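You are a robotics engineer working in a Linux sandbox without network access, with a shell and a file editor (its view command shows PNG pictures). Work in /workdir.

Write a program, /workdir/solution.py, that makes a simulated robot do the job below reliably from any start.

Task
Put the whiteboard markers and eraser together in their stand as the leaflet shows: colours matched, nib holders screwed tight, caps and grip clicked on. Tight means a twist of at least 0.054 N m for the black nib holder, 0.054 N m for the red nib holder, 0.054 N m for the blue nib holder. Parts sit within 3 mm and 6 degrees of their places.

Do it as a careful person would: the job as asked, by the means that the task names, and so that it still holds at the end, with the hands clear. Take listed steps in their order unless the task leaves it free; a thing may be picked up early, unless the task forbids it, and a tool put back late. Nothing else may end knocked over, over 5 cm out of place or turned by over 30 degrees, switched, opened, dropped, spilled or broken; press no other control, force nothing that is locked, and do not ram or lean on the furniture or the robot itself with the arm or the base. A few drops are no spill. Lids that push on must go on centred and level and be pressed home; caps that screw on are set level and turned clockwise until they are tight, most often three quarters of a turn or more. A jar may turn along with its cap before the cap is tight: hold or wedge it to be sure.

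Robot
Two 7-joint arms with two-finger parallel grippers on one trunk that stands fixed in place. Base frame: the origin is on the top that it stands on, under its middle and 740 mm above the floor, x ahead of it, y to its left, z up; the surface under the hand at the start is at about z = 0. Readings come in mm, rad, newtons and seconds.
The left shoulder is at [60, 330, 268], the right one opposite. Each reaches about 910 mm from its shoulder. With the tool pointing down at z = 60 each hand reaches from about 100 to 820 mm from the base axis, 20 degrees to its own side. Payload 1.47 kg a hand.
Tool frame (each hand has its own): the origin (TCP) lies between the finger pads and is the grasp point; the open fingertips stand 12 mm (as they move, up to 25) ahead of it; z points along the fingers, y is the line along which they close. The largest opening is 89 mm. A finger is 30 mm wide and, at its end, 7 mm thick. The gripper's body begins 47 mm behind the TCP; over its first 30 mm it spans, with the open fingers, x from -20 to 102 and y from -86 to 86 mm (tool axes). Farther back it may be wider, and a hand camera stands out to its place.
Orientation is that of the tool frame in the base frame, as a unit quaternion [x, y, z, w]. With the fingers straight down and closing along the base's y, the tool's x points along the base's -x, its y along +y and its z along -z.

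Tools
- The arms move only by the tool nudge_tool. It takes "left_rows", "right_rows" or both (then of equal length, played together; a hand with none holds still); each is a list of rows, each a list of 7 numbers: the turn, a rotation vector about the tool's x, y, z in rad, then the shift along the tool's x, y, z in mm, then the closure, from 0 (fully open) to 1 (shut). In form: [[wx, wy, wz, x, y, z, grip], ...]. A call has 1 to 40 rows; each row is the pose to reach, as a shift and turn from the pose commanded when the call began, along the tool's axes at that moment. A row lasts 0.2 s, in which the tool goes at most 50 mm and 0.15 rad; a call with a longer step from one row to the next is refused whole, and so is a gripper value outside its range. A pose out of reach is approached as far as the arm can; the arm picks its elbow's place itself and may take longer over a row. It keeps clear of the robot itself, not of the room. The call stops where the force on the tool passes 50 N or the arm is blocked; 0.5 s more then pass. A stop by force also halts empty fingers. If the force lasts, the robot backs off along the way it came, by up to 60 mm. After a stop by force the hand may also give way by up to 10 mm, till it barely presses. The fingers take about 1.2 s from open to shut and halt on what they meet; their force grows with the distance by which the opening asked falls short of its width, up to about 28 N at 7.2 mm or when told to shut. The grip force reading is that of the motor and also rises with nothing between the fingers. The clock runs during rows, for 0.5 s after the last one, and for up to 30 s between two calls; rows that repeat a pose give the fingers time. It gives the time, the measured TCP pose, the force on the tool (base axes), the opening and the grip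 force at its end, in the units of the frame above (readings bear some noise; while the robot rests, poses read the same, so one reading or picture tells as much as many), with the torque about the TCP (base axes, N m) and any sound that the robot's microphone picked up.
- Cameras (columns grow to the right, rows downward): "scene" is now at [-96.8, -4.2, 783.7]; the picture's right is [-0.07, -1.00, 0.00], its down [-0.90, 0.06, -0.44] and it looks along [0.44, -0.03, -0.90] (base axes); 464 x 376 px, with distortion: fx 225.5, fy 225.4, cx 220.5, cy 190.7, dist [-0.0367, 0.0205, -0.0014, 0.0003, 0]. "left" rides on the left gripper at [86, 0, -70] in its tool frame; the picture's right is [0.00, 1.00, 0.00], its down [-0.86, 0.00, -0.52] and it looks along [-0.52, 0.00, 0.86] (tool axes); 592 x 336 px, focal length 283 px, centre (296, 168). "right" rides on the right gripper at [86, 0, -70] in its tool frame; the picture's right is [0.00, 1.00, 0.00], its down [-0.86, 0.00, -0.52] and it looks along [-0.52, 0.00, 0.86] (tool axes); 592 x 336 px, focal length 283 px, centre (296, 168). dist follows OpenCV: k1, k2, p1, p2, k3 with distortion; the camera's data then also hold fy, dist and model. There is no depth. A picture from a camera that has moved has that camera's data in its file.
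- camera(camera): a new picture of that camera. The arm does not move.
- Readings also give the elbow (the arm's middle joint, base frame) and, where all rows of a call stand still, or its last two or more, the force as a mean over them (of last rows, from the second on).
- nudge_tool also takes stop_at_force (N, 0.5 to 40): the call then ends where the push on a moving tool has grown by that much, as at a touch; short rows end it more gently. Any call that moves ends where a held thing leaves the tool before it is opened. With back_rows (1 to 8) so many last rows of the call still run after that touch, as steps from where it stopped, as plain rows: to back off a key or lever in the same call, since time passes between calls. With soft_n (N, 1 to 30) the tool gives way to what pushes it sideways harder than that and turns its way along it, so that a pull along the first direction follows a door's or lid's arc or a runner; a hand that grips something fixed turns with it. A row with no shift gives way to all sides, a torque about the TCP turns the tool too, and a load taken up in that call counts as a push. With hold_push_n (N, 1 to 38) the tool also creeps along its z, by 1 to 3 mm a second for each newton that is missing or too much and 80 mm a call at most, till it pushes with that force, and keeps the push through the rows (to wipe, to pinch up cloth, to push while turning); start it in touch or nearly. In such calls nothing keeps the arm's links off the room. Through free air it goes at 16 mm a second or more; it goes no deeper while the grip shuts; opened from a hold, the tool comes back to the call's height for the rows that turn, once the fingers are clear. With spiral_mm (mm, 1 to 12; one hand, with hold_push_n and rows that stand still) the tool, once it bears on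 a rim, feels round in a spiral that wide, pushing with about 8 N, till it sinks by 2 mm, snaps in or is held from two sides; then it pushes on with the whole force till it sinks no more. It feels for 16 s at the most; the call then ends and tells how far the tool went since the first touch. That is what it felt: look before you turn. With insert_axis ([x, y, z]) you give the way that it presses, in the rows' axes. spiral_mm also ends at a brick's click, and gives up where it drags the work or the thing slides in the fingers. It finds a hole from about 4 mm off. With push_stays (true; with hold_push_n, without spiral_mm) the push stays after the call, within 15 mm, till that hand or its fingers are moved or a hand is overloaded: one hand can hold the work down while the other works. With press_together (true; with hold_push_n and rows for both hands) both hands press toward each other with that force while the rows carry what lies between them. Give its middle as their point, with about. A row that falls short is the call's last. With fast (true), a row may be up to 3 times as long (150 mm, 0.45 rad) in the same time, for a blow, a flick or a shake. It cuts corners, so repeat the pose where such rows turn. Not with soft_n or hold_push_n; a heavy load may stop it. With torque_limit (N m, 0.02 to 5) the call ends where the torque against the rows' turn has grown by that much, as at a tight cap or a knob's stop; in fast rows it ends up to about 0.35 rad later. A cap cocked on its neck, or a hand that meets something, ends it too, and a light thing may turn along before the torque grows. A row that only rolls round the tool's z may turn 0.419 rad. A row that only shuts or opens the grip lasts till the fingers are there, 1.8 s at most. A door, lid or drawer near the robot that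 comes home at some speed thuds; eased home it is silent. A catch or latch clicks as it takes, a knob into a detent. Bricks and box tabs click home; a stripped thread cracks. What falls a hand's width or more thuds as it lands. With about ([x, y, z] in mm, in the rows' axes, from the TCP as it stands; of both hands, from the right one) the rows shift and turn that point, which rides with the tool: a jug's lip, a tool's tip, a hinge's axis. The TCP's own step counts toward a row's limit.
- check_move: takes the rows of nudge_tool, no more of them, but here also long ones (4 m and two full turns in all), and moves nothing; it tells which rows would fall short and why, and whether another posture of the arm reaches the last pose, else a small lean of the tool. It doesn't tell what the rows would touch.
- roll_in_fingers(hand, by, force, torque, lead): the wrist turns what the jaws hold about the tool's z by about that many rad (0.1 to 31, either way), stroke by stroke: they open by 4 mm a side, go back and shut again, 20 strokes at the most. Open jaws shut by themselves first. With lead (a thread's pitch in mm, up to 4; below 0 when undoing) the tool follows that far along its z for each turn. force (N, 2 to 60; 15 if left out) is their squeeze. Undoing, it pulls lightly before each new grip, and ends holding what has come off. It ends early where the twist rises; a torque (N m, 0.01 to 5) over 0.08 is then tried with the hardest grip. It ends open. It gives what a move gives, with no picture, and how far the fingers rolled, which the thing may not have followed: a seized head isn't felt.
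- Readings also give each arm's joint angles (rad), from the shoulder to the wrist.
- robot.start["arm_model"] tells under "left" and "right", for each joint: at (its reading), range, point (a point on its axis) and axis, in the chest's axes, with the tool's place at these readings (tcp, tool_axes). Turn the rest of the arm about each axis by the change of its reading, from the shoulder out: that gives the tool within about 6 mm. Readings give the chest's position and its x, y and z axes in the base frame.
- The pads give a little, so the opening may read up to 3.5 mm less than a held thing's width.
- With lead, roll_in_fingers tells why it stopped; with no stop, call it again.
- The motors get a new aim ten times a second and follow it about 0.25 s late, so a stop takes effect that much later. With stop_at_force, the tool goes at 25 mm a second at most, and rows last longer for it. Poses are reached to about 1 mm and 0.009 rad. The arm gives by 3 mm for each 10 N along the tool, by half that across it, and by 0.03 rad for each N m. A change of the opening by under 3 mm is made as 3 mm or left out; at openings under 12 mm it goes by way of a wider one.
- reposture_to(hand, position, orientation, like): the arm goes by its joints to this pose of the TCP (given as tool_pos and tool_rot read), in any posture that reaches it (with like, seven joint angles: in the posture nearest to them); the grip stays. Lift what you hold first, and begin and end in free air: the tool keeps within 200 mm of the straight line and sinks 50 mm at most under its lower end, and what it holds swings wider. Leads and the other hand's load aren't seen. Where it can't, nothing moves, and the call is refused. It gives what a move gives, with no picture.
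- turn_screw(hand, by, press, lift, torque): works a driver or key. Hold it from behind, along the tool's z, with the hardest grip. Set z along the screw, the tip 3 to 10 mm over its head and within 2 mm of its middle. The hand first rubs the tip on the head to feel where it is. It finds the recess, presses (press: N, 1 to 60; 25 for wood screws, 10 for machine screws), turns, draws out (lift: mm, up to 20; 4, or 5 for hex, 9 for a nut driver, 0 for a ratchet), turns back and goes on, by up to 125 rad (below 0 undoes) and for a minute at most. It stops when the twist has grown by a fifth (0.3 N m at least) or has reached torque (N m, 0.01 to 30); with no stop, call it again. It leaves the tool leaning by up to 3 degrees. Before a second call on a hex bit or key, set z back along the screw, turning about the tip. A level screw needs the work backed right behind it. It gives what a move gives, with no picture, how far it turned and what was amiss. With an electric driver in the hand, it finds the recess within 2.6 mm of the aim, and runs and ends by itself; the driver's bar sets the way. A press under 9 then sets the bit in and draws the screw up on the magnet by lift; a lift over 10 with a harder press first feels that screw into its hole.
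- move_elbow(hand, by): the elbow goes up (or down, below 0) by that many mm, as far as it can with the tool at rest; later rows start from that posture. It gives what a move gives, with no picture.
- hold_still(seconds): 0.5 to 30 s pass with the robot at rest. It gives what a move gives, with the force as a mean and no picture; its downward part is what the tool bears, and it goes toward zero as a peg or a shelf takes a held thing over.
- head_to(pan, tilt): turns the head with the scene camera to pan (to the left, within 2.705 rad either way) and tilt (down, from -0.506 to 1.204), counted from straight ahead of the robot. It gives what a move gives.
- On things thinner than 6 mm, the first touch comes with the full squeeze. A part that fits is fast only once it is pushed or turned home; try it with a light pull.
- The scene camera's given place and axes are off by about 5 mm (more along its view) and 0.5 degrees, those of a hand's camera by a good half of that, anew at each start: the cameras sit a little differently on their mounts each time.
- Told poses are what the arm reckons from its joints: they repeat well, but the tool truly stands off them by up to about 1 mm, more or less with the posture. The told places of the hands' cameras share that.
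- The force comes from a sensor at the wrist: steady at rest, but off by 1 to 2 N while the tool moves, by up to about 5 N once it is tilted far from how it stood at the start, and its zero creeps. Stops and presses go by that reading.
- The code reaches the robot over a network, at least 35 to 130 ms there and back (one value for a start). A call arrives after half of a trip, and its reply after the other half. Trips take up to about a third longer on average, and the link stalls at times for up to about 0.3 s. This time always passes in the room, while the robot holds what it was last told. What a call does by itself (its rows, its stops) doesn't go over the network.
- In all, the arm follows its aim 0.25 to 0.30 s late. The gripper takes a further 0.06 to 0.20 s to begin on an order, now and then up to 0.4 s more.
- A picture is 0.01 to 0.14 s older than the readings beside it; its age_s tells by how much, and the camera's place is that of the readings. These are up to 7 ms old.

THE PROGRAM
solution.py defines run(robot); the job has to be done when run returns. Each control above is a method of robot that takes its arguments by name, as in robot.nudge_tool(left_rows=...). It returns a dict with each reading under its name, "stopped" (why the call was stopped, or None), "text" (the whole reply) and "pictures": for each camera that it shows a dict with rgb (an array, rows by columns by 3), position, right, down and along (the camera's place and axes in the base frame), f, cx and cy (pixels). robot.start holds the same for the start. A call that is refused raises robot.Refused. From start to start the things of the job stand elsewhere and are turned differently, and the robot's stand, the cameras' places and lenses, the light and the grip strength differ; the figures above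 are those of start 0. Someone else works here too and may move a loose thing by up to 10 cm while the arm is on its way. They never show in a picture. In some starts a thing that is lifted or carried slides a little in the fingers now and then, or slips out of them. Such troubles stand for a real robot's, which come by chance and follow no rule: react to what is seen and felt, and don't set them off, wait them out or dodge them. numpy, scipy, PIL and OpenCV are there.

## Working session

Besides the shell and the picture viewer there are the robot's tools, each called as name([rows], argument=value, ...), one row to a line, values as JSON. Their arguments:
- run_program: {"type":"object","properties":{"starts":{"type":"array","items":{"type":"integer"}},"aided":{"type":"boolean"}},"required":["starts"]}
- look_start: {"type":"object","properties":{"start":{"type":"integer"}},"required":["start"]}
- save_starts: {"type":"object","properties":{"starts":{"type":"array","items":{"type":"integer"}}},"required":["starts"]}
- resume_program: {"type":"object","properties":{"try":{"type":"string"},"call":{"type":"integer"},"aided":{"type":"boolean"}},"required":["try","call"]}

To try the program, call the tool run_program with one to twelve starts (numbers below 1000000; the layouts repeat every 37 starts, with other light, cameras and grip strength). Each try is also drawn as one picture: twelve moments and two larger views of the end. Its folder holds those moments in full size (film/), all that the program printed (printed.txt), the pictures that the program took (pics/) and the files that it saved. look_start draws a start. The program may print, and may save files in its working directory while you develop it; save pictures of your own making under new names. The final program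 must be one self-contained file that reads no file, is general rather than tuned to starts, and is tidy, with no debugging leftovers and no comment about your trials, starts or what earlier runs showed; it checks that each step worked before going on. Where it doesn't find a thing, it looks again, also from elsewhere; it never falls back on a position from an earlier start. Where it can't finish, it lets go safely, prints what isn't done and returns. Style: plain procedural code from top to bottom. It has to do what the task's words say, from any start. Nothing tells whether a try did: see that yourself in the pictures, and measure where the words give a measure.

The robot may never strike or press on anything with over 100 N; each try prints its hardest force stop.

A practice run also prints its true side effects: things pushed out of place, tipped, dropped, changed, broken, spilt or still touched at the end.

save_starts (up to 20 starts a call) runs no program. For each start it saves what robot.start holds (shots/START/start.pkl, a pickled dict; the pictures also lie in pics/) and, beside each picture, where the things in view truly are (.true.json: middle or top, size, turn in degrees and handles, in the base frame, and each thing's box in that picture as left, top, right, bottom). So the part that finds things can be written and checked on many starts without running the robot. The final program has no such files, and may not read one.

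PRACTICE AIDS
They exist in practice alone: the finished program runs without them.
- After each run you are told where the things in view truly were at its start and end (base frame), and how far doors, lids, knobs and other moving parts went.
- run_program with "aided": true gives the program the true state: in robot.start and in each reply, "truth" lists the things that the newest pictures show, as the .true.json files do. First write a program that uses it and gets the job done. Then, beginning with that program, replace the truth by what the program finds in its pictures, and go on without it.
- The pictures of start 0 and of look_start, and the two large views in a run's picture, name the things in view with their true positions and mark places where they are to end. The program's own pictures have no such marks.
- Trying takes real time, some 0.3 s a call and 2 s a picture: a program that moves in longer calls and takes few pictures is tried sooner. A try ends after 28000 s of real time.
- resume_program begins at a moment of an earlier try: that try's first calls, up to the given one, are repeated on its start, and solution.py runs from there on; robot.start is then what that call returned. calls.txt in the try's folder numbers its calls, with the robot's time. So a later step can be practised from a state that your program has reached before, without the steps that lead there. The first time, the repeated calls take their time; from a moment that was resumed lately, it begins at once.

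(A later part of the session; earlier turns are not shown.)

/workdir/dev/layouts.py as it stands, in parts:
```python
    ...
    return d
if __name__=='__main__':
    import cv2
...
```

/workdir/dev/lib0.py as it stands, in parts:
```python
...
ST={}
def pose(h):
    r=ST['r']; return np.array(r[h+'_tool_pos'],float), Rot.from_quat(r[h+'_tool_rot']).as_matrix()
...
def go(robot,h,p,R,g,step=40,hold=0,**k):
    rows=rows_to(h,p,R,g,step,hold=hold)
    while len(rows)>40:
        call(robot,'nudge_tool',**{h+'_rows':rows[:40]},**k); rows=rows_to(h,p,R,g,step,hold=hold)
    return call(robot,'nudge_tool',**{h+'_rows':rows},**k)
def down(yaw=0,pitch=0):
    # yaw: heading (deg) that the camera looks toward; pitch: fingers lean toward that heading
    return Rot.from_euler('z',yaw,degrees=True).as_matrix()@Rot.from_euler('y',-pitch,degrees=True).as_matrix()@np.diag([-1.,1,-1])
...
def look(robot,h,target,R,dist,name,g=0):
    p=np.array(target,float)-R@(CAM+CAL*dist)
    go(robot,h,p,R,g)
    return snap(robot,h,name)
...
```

```bash
cd /workdir; ls runs/003_start2 runs/003_start2/*/ | head -80; cat runs/003_start2/calls.txt | cut -c1-200 | head; grep -v "^\[{" runs/003_start2/printed.txt | cut -c1-1500; cat > dev/flip.py <<'E'
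import sys,cv2,numpy as np
def sheet(paths,out,cols,scale=1,flip=True):
    ims=[cv2.imread(p) for p in paths]
    if flip: ims=[i[::-1,::-1] for i in ims]
    ims=[cv2.resize(i,None,fx=scale,fy=scale,interpolation=cv2.INTER_CUBIC) for i in ims]
    h=max(i.shape[0] for i in ims);w=max(i.shape[1] for i in ims)
    S=np.zeros((h*((len(ims)+cols-1)//cols),w*cols,3),np.uint8)
    for k,i in enumerate(ims):
        S[(k//cols)*h:(k//cols)*h+i.shape[0],(k%cols)*w:(k%cols)*w+i.shape[1]]=i
        cv2.putText(S,paths[k].split('/')[-1][:-4],((k%cols)*w+4,(k//cols)*h+14),0,0.5,(0,255,255),1)
    cv2.imwrite(out,S)
if __name__=='__main__': sheet(sys.argv[4:],sys.argv[1],int(sys.argv[2]),abs(float(sys.argv[3])),float(sys.argv[3])>0)
E
python3 dev/flip.py view/a.png 2 1.6 runs/003_start2/leaf[0-5].png; python3 dev/flip.py view/b.png 2 1.6 runs/003_start2/leaf[6-7].png runs/003_start2/leaf_all.png
```

```text
runs/003_start2:
calls.txt
film
film.png
leaf0.pkl
leaf0.png
leaf1.pkl
leaf1.png
leaf2.pkl
leaf2.png
leaf3.pkl
leaf3.png
leaf4.pkl
leaf4.png
leaf5.pkl
leaf5.png
leaf6.pkl
leaf6.png
leaf7.pkl
leaf7.png
leaf_all.pkl
leaf_all.png
pics
printed.txt
solution.py

runs/003_start2/film/:
00_0s.png
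01_0s.png
02_6s.png
03_6s.png
04_6s.png
05_12s.png
06_12s.png
07_19s.png
08_19s.png
09_19s.png
10_19s.png
11_19s.png

runs/003_start2/pics/:
000_left.json
000_left.png
000_right.json
000_right.png
000_scene.json
000_scene.png
003_right.json
003_right.png
006_right.json
006_right.png
008_right.json
008_right.png
010_right.json
010_right.png
013_right.json
013_right.png
015_right.json
015_right.png
017_right.json
017_right.png
019_right.json
019_right.png
022_right.json
022_right.png
1 2.8 s nudge_tool
2 4.2 s nudge_tool
3 4.3 s camera
4 6.2 s nudge_tool
5 6.3 s camera
6 7.7 s nudge_tool
7 7.7 s camera
8 10.0 s nudge_tool
9 10.0 s camera
10 12.0 s nudge_tool
dict_keys(['stopped', 'text', 'time', 'left_tool_pos', 'left_tool_rot', 'left_wrist_force', 'left_moment', 'left_grip_width', 'left_gripper_force', 'left_joint angles', 'left_elbow', 'right_tool_pos', 'right_tool_rot', 'right_wrist_force', 'right_moment', 'right_grip_width', 'right_gripper_force', 'right_joint angles', 'right_elbow', "left joints allow a turn about the tool's z of", 'chest position', 'chest axes', 'head pan, tilt', 'truth', 'pictures'])
time: 2.8
left_tool_pos: [330.9, 449.0, 329.9]
left_tool_rot: [-0.001, 1.0, 0.0, 0.0]
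left_wrist_force: [0.1, -0.3, 0.3]
left_moment: [0.05, 0.02, 0.0]
left_grip_width: 88.7
left_gripper_force: 0.0
left_joint angles: [0.82, -1.007, -0.712, 2.251, -0.593, 1.733, -2.859]
left_elbow: [-68.8, 519.1, 458.0]
right_tool_pos: [372.6, -120.3, 332.7]
right_tool_rot: [0.0, 1.0, 0.0, 0.0]
right_wrist_force: [0.1, 0.1, 0.0]
right_moment: [-0.01, 0.01, 0.0]
right_grip_width: 88.7
right_gripper_force: 0.0
right_joint angles: [1.082, -0.382, -0.4, 2.086, -0.148, 1.412, -2.41]
right_elbow: [48.1, -397.2, 558.1]
left joints allow a turn about the tool's z of: [1.047, -6.283]
chest position: [0.1, -0.0, 268.2]
chest axes: [[1.0, 0.0, 0.0], [0.0, 1.0, 0.0], [0.0, 0.0, 1.0]]
head pan, tilt: [0.061, 1.147]
{'stopped': None, 'text': "right hand would fall short: row 3 (row 3: the arm would meet the robot's body; short by 139.0 mm and 0.0 rad; no clear posture reaches the last pose from here; it does with the tool turned by [-0.244, 0.0, -0.105] rad about the base axes)", 'right hand would fall short': "row 3 (row 3: the arm would meet the robot's body; short by 139.0 mm and 0.0 rad; no clear posture reaches the last pose from here; it does with the tool turned by [-0.244, 0.0, -0.105] rad about the base axes)", 'truth': [{'name': 'marker stand', 'centre': [262.0, 80.0, 18.0], 'size': [300.0, 76.0, 36.0], 'yaw': -87.0, 'tilt': 0, 'foot_top_z': [0.0, 36.0]}, {'name': 'black marker barrel', 'centre': [245.0, 366.0, 48.0], 'size': [21.0, 21.0, 86.0], 'yaw': -106.0, 'tilt': 0, 'foot_top_z': [5.0, 91.0]}, {'name': 'black ink cartridge', 'centre': [283.0, 297.0, 49.0], 'size': [12.0, 12.0, 88.0], 'yaw': -106.0, 'tilt': 0, 'foot_top_z': [5.0, 93.0]}, {'name': 'red marker barrel', 'centre': [229.0, 313.0, 48.0], 'size': [21.0, 21.0, 86.0], 'yaw': -106.0, 'tilt': 0, 'foot_top_z': [5.0, 91.0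]}, {'name': 'red ink cartridge', 'centre': [314.0, 402.0, 49.0], 'size': [12.0, 12.0, 88.0], 'yaw': -106.0, 'tilt': 0, 'foot_top_z': [5.0, 93.0]}, {'name': 'blue marker barrel', 'centre': [261.0, 418.0, 48.0], 'size': [21.0, 21.0, 86.0], 'yaw': -106.0, 'tilt': 0, 'foot_top_z': [5.0, 91.0]}, {'name': 'blue ink cartridge', 'centre': [299.0, 350.0, 49.0], 'size': [12.0, 12.0, 88.0], 'yaw': -106.0, 'tilt':
```

View /workdir/view/a.png

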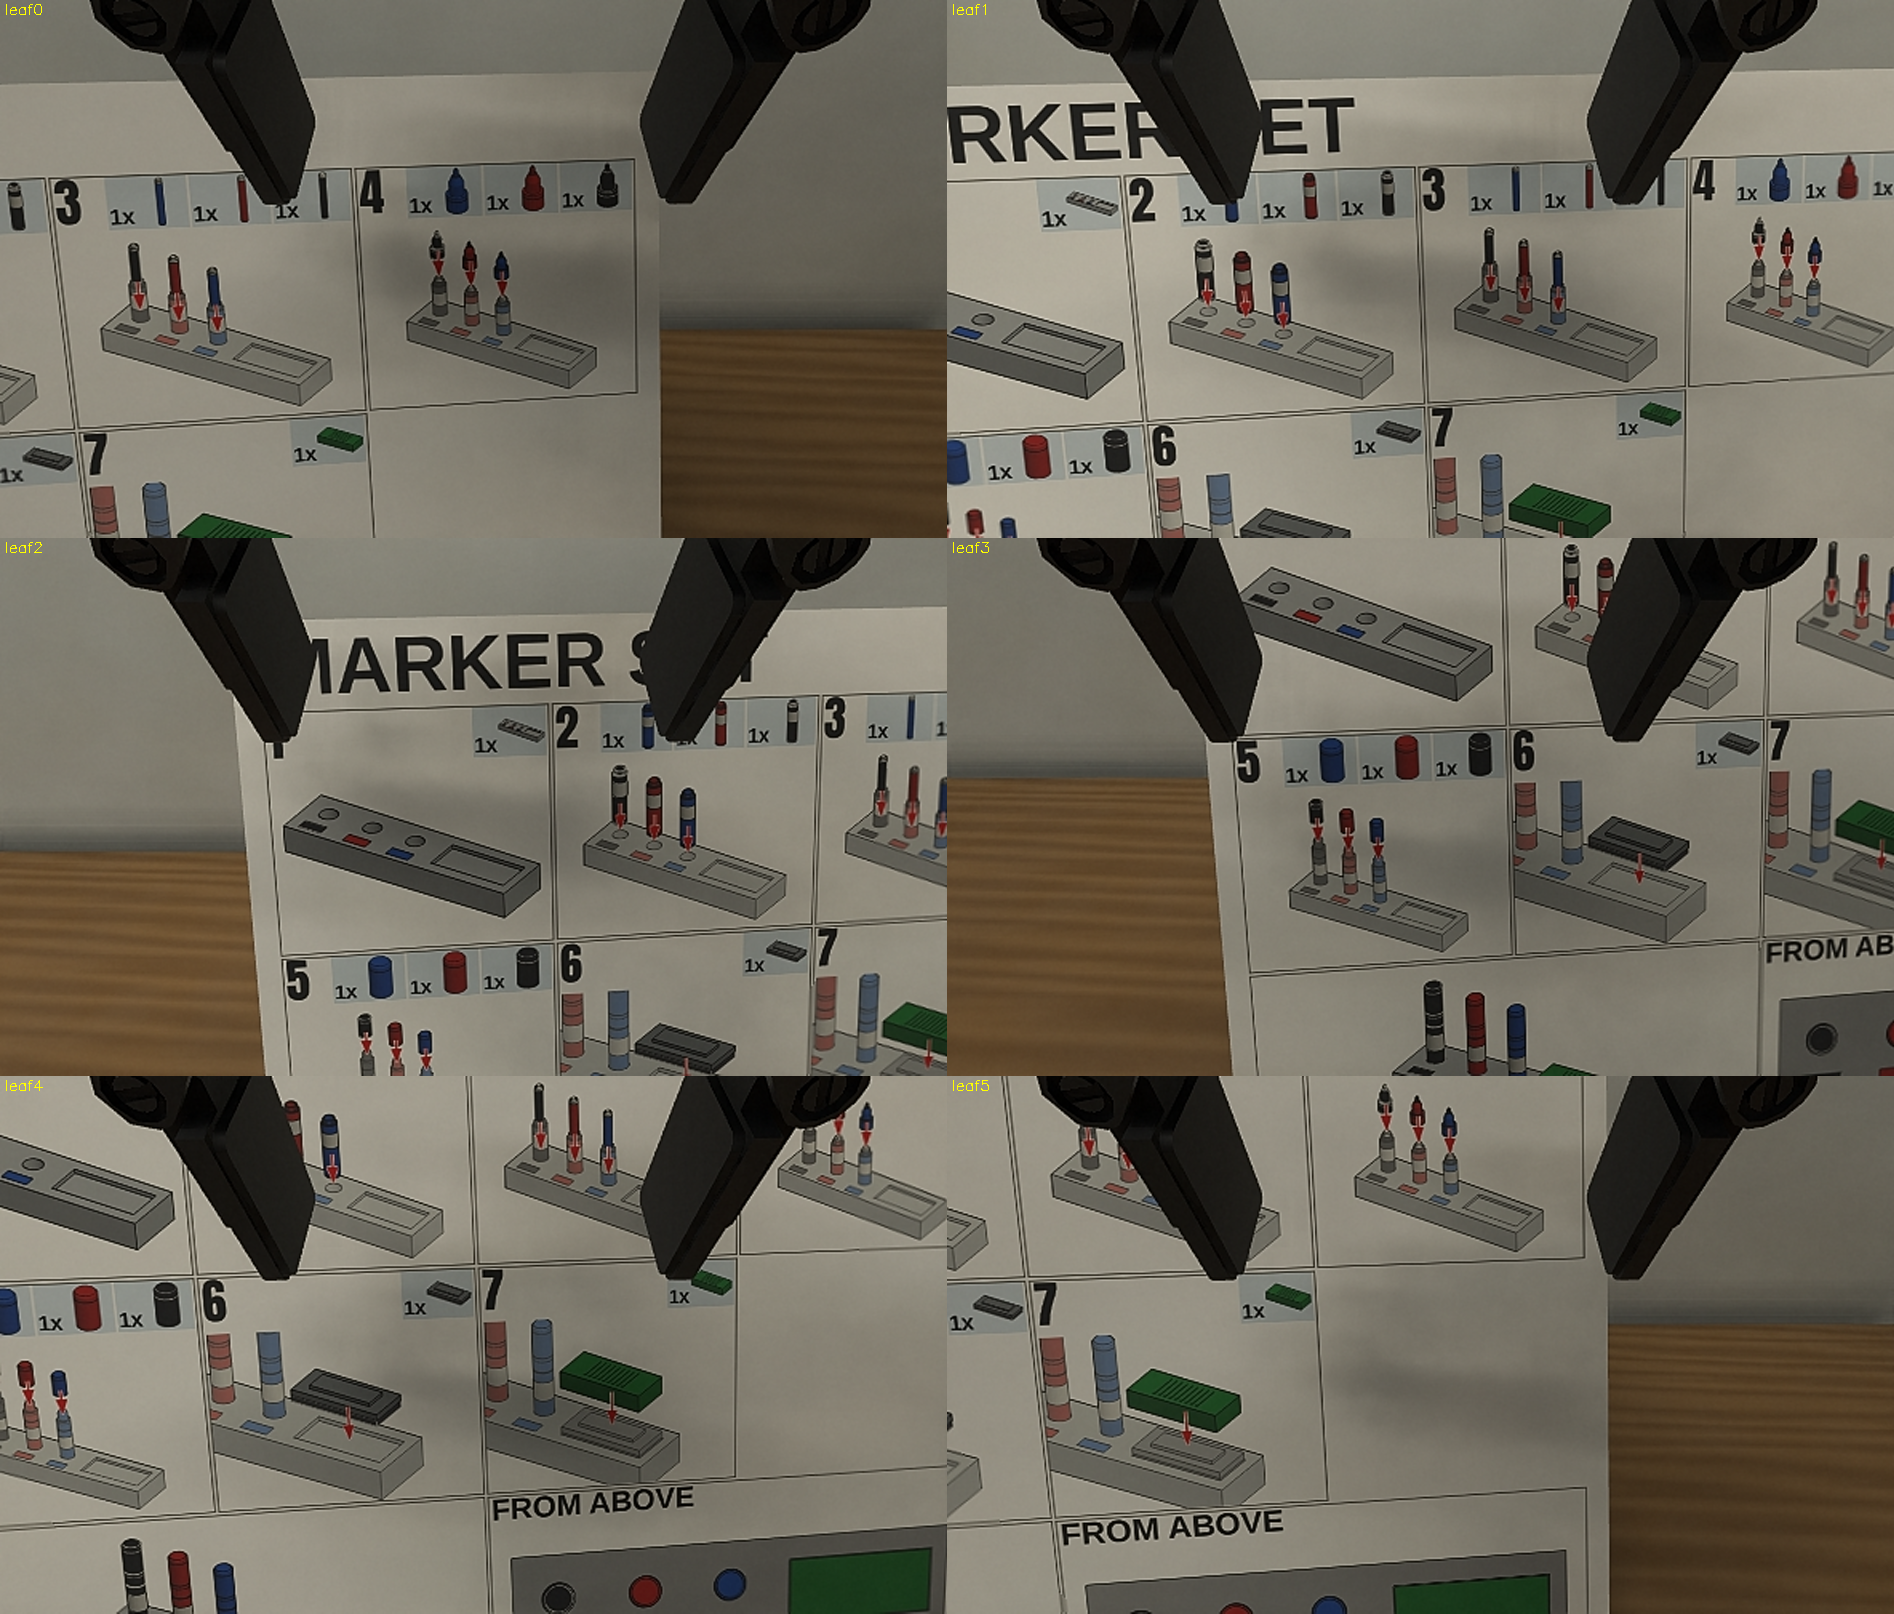

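View /workdir/view/b.png

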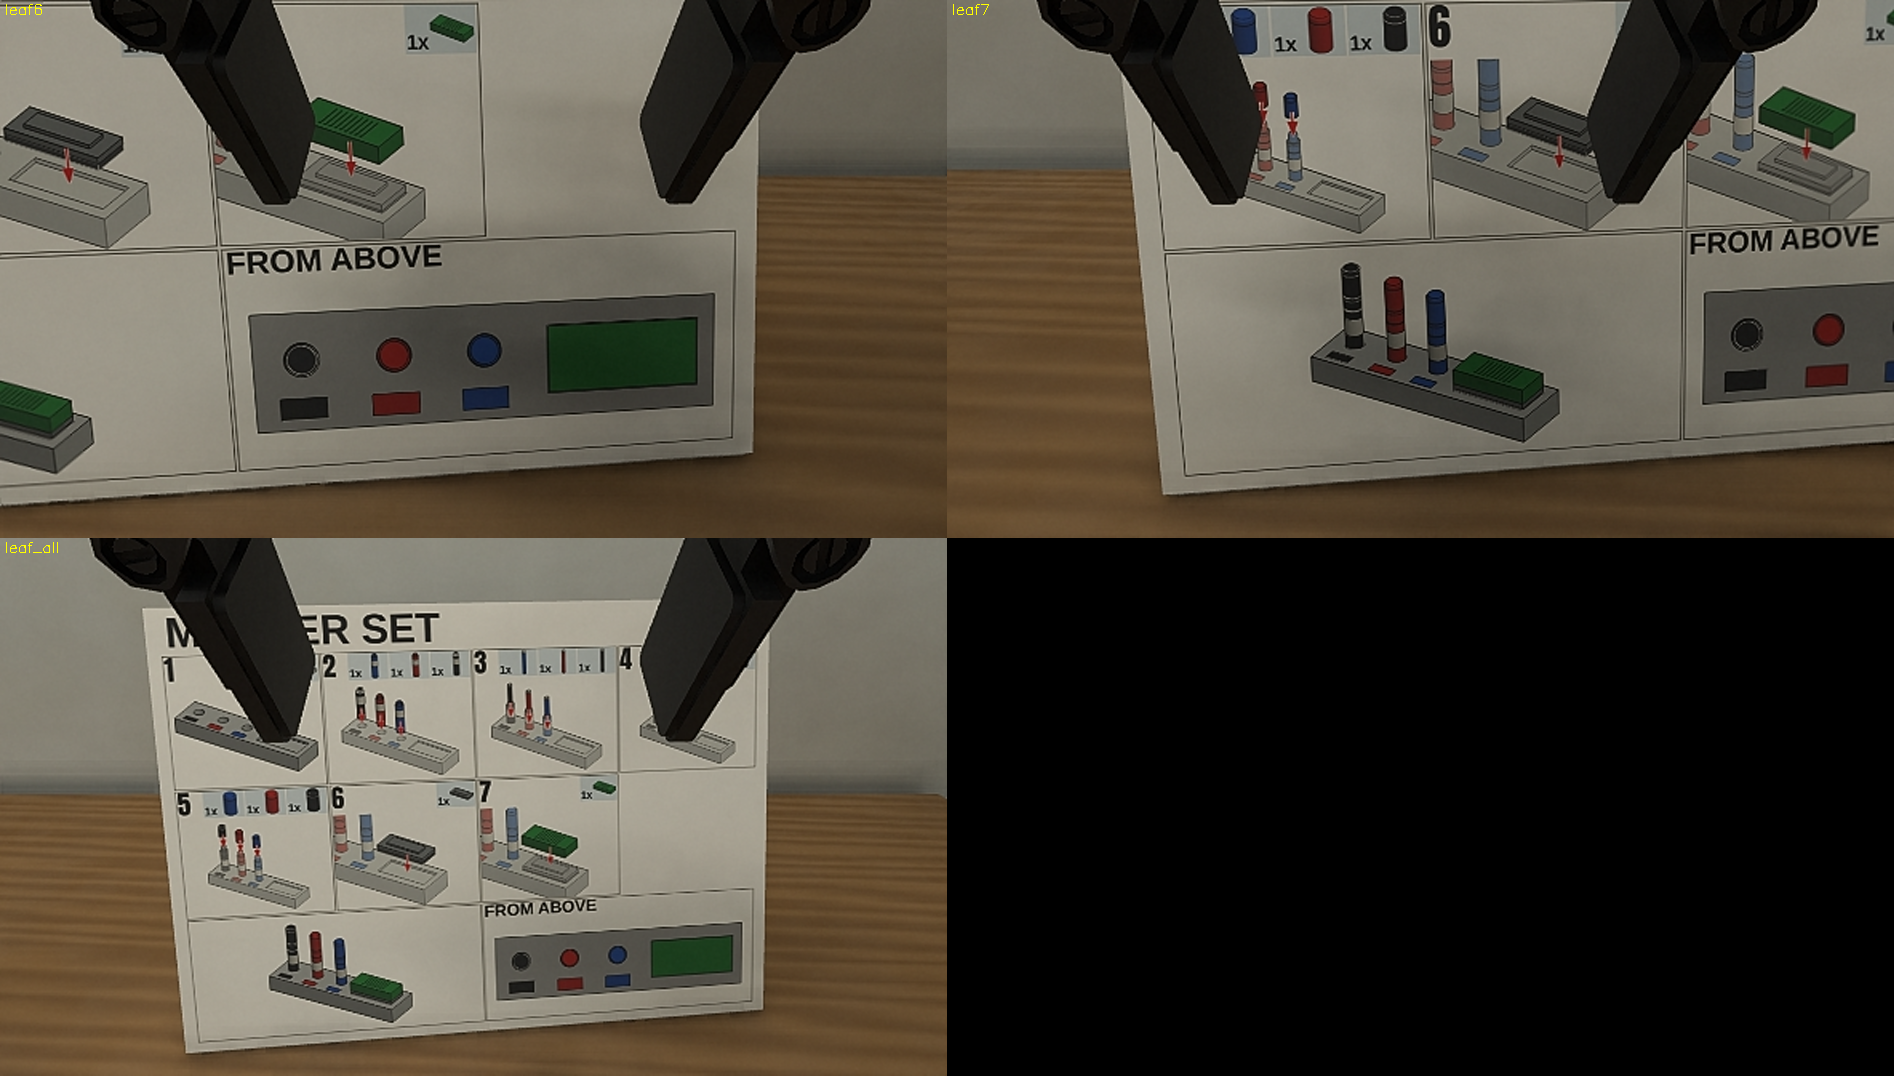

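```bash
cd /workdir; cat dev/lib0.py > solution.py; cat >> solution.py <<'E'
def run(robot):
    ST['r']=robot.start
    T={t['name']:t for t in robot.start['truth']}
    C=lambda n:np.array(T[n]['centre'])
    go(robot,'right',[300,-400,330],down(0),0)
    b=C('black marker barrel')*[1,1,0]
    look(robot,'left',b+[10,0,91],down(0,-31),150,'rack_top')
    look(robot,'left',b+[10,0,91],down(0,0),150,'rack_31')
    look(robot,'left',b+[10,0,75],down(-16,15),190,'rack_46')
    go(robot,'left',[300,250,220],down(0),0)
    s=C('marker stand')*[1,1,0]
    look(robot,'left',s+[0,55,36],down(0,-31),140,'stand_top')
    look(robot,'left',s+[0,55,36],down(0,0),130,'stand_31')
    look(robot,'left',s+[0,-85,36],down(0,0),130,'tray_31')
    look(robot,'left',s+[0,-85,36],down(0,-31),140,'tray_top')
    look(robot,'left',s+[0,0,36],down(0,-31),220,'stand_all')
    f=C('felt pad')
    look(robot,'left',f,down(-60,0),150,'felt')
    go(robot,'left',[330,400,330],down(0),0)
    look(robot,'right',C('eraser grip'),down(60,0),150,'grip')
    for n,yaws in (('red nib holder',(0,86,40)),('black nib holder',(104,)),('red marker cap',(-6,84)),('black marker cap',(47,)),('blue nib holder',(0,88))):
        for y in yaws:
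            go(robot,'right',pose('right')[0]*[1,1,0]+[0,0,100],pose('right')[1],0)
            look(robot,'right',C(n),down(y,0),125,n.replace(' ','_')+'_%d'%y)
    look(robot,'right',C('red nib holder'),down(0,-31),140,'nib_top')
E
```

```text
(no output)
```

run_program(starts=[2], aided=true)

```text
start 2: the program ran to its end; ended at 59 s after 52 calls; force stops 0; side effects: none; picture: runs/004_start2/film.png
truly, at the start (base frame, mm): marker stand middle [262.0, 80.0, 18.0], turned -87.0 degrees; black marker barrel middle [245.0, 366.0, 48.0], turned -106.0 degrees; black ink cartridge middle [283.0, 297.0, 49.0], turned -106.0 degrees; red marker barrel middle [229.0, 313.0, 48.0], turned -106.0 degrees; red ink cartridge middle [314.0, 402.0, 49.0], turned -106.0 degrees; blue marker barrel middle [261.0, 418.0, 48.0], turned -106.0 degrees; blue ink cartridge middle [299.0, 350.0, 49.0], turned -106.0 degrees; felt pad middle [411.0, 86.0, 9.0], turned -159.0 degrees; black nib holder middle [204.0, -290.0, 9.0], turned -76.0 degrees; black marker cap middle [195.0, -205.0, 11.0], turned -133.0 degrees; red nib holder middle [261.0, -195.0, 9.0], turned 86.0 degrees; red marker cap middle [273.0, -307.0, 11.0], turned -6.0 degrees; blue nib holder middle [343.0, -353.0, 9.0], turned -92.0 degrees; eraser grip middle [413.0, -55.0, 10.0], turned 1.0 degrees; leaflet middle [604.0, -14.0, 133.0], turned -86.0 degrees; refill rack middle [272.0, 358.0, 15.0], turned -106.0 degrees
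truly, at the end (base frame, mm): marker stand middle [262.0, 80.0, 18.0], turned -87.0 degrees; black marker barrel middle [245.0, 366.0, 48.0], turned -106.0 degrees; black ink cartridge middle [283.0, 297.0, 49.0], turned -106.0 degrees; red marker barrel middle [229.0, 313.0, 48.0], turned -106.0 degrees; red ink cartridge middle [314.0, 402.0, 49.0], turned -106.0 degrees; blue marker barrel middle [261.0, 418.0, 48.0], turned -106.0 degrees; blue ink cartridge middle [299.0, 350.0, 49.0], turned -106.0 degrees; felt pad middle [411.0, 86.0, 9.0], turned -159.0 degrees; black nib holder middle [204.0, -290.0, 9.0], turned -76.0 degrees; black marker cap middle [195.0, -205.0, 11.0], turned -133.0 degrees; red nib holder middle [261.0, -195.0, 9.0], turned 86.0 degrees; red marker cap middle [273.0, -307.0, 11.0], turned -6.0 degrees; blue nib holder middle [343.0, -353.0, 9.0], turned -92.0 degrees; eraser grip middle [413.0, -55.0, 10.0], turned 1.0 degrees; refill rack middle [272.0, 358.0, 15.0], turned -106.0 degrees; leaflet middle [604.0, -14.0, 133.0], turned -86.0 degrees
```

```bash
cd /workdir/runs/004_start2; python3 ../../dev/flip.py ../../view/a.png 2 1.6 rack_top.png rack_31.png rack_46.png stand_top.png stand_31.png tray_31.png; python3 ../../dev/flip.py ../../view/b.png 2 1.6 tray_top.png stand_all.png felt.png grip.png; python3 - <<'E'
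import cv2,glob,numpy as np
fs=sorted(glob.glob('*nib*.png')+glob.glob('*cap*.png'))
ims=[]
for f in fs:
    i=cv2.imread(f)[::-1,::-1][168-70:168+70,296-75:296+75]
    i=cv2.resize(i,None,fx=3.5,fy=3.5,interpolation=cv2.INTER_CUBIC); i=(255*(i/255.)**0.75).astype(np.uint8); cv2.putText(i,f,(4,14),0,0.5,(0,255,255)); ims.append(i)
while len(ims)%4: ims.append(ims[0]*0)
cv2.imwrite('../../view/c.png',np.vstack([np.hstack(ims[k:k+4]) for k in range(0,len(ims),4)]))
E
```

```text
(no output)
```

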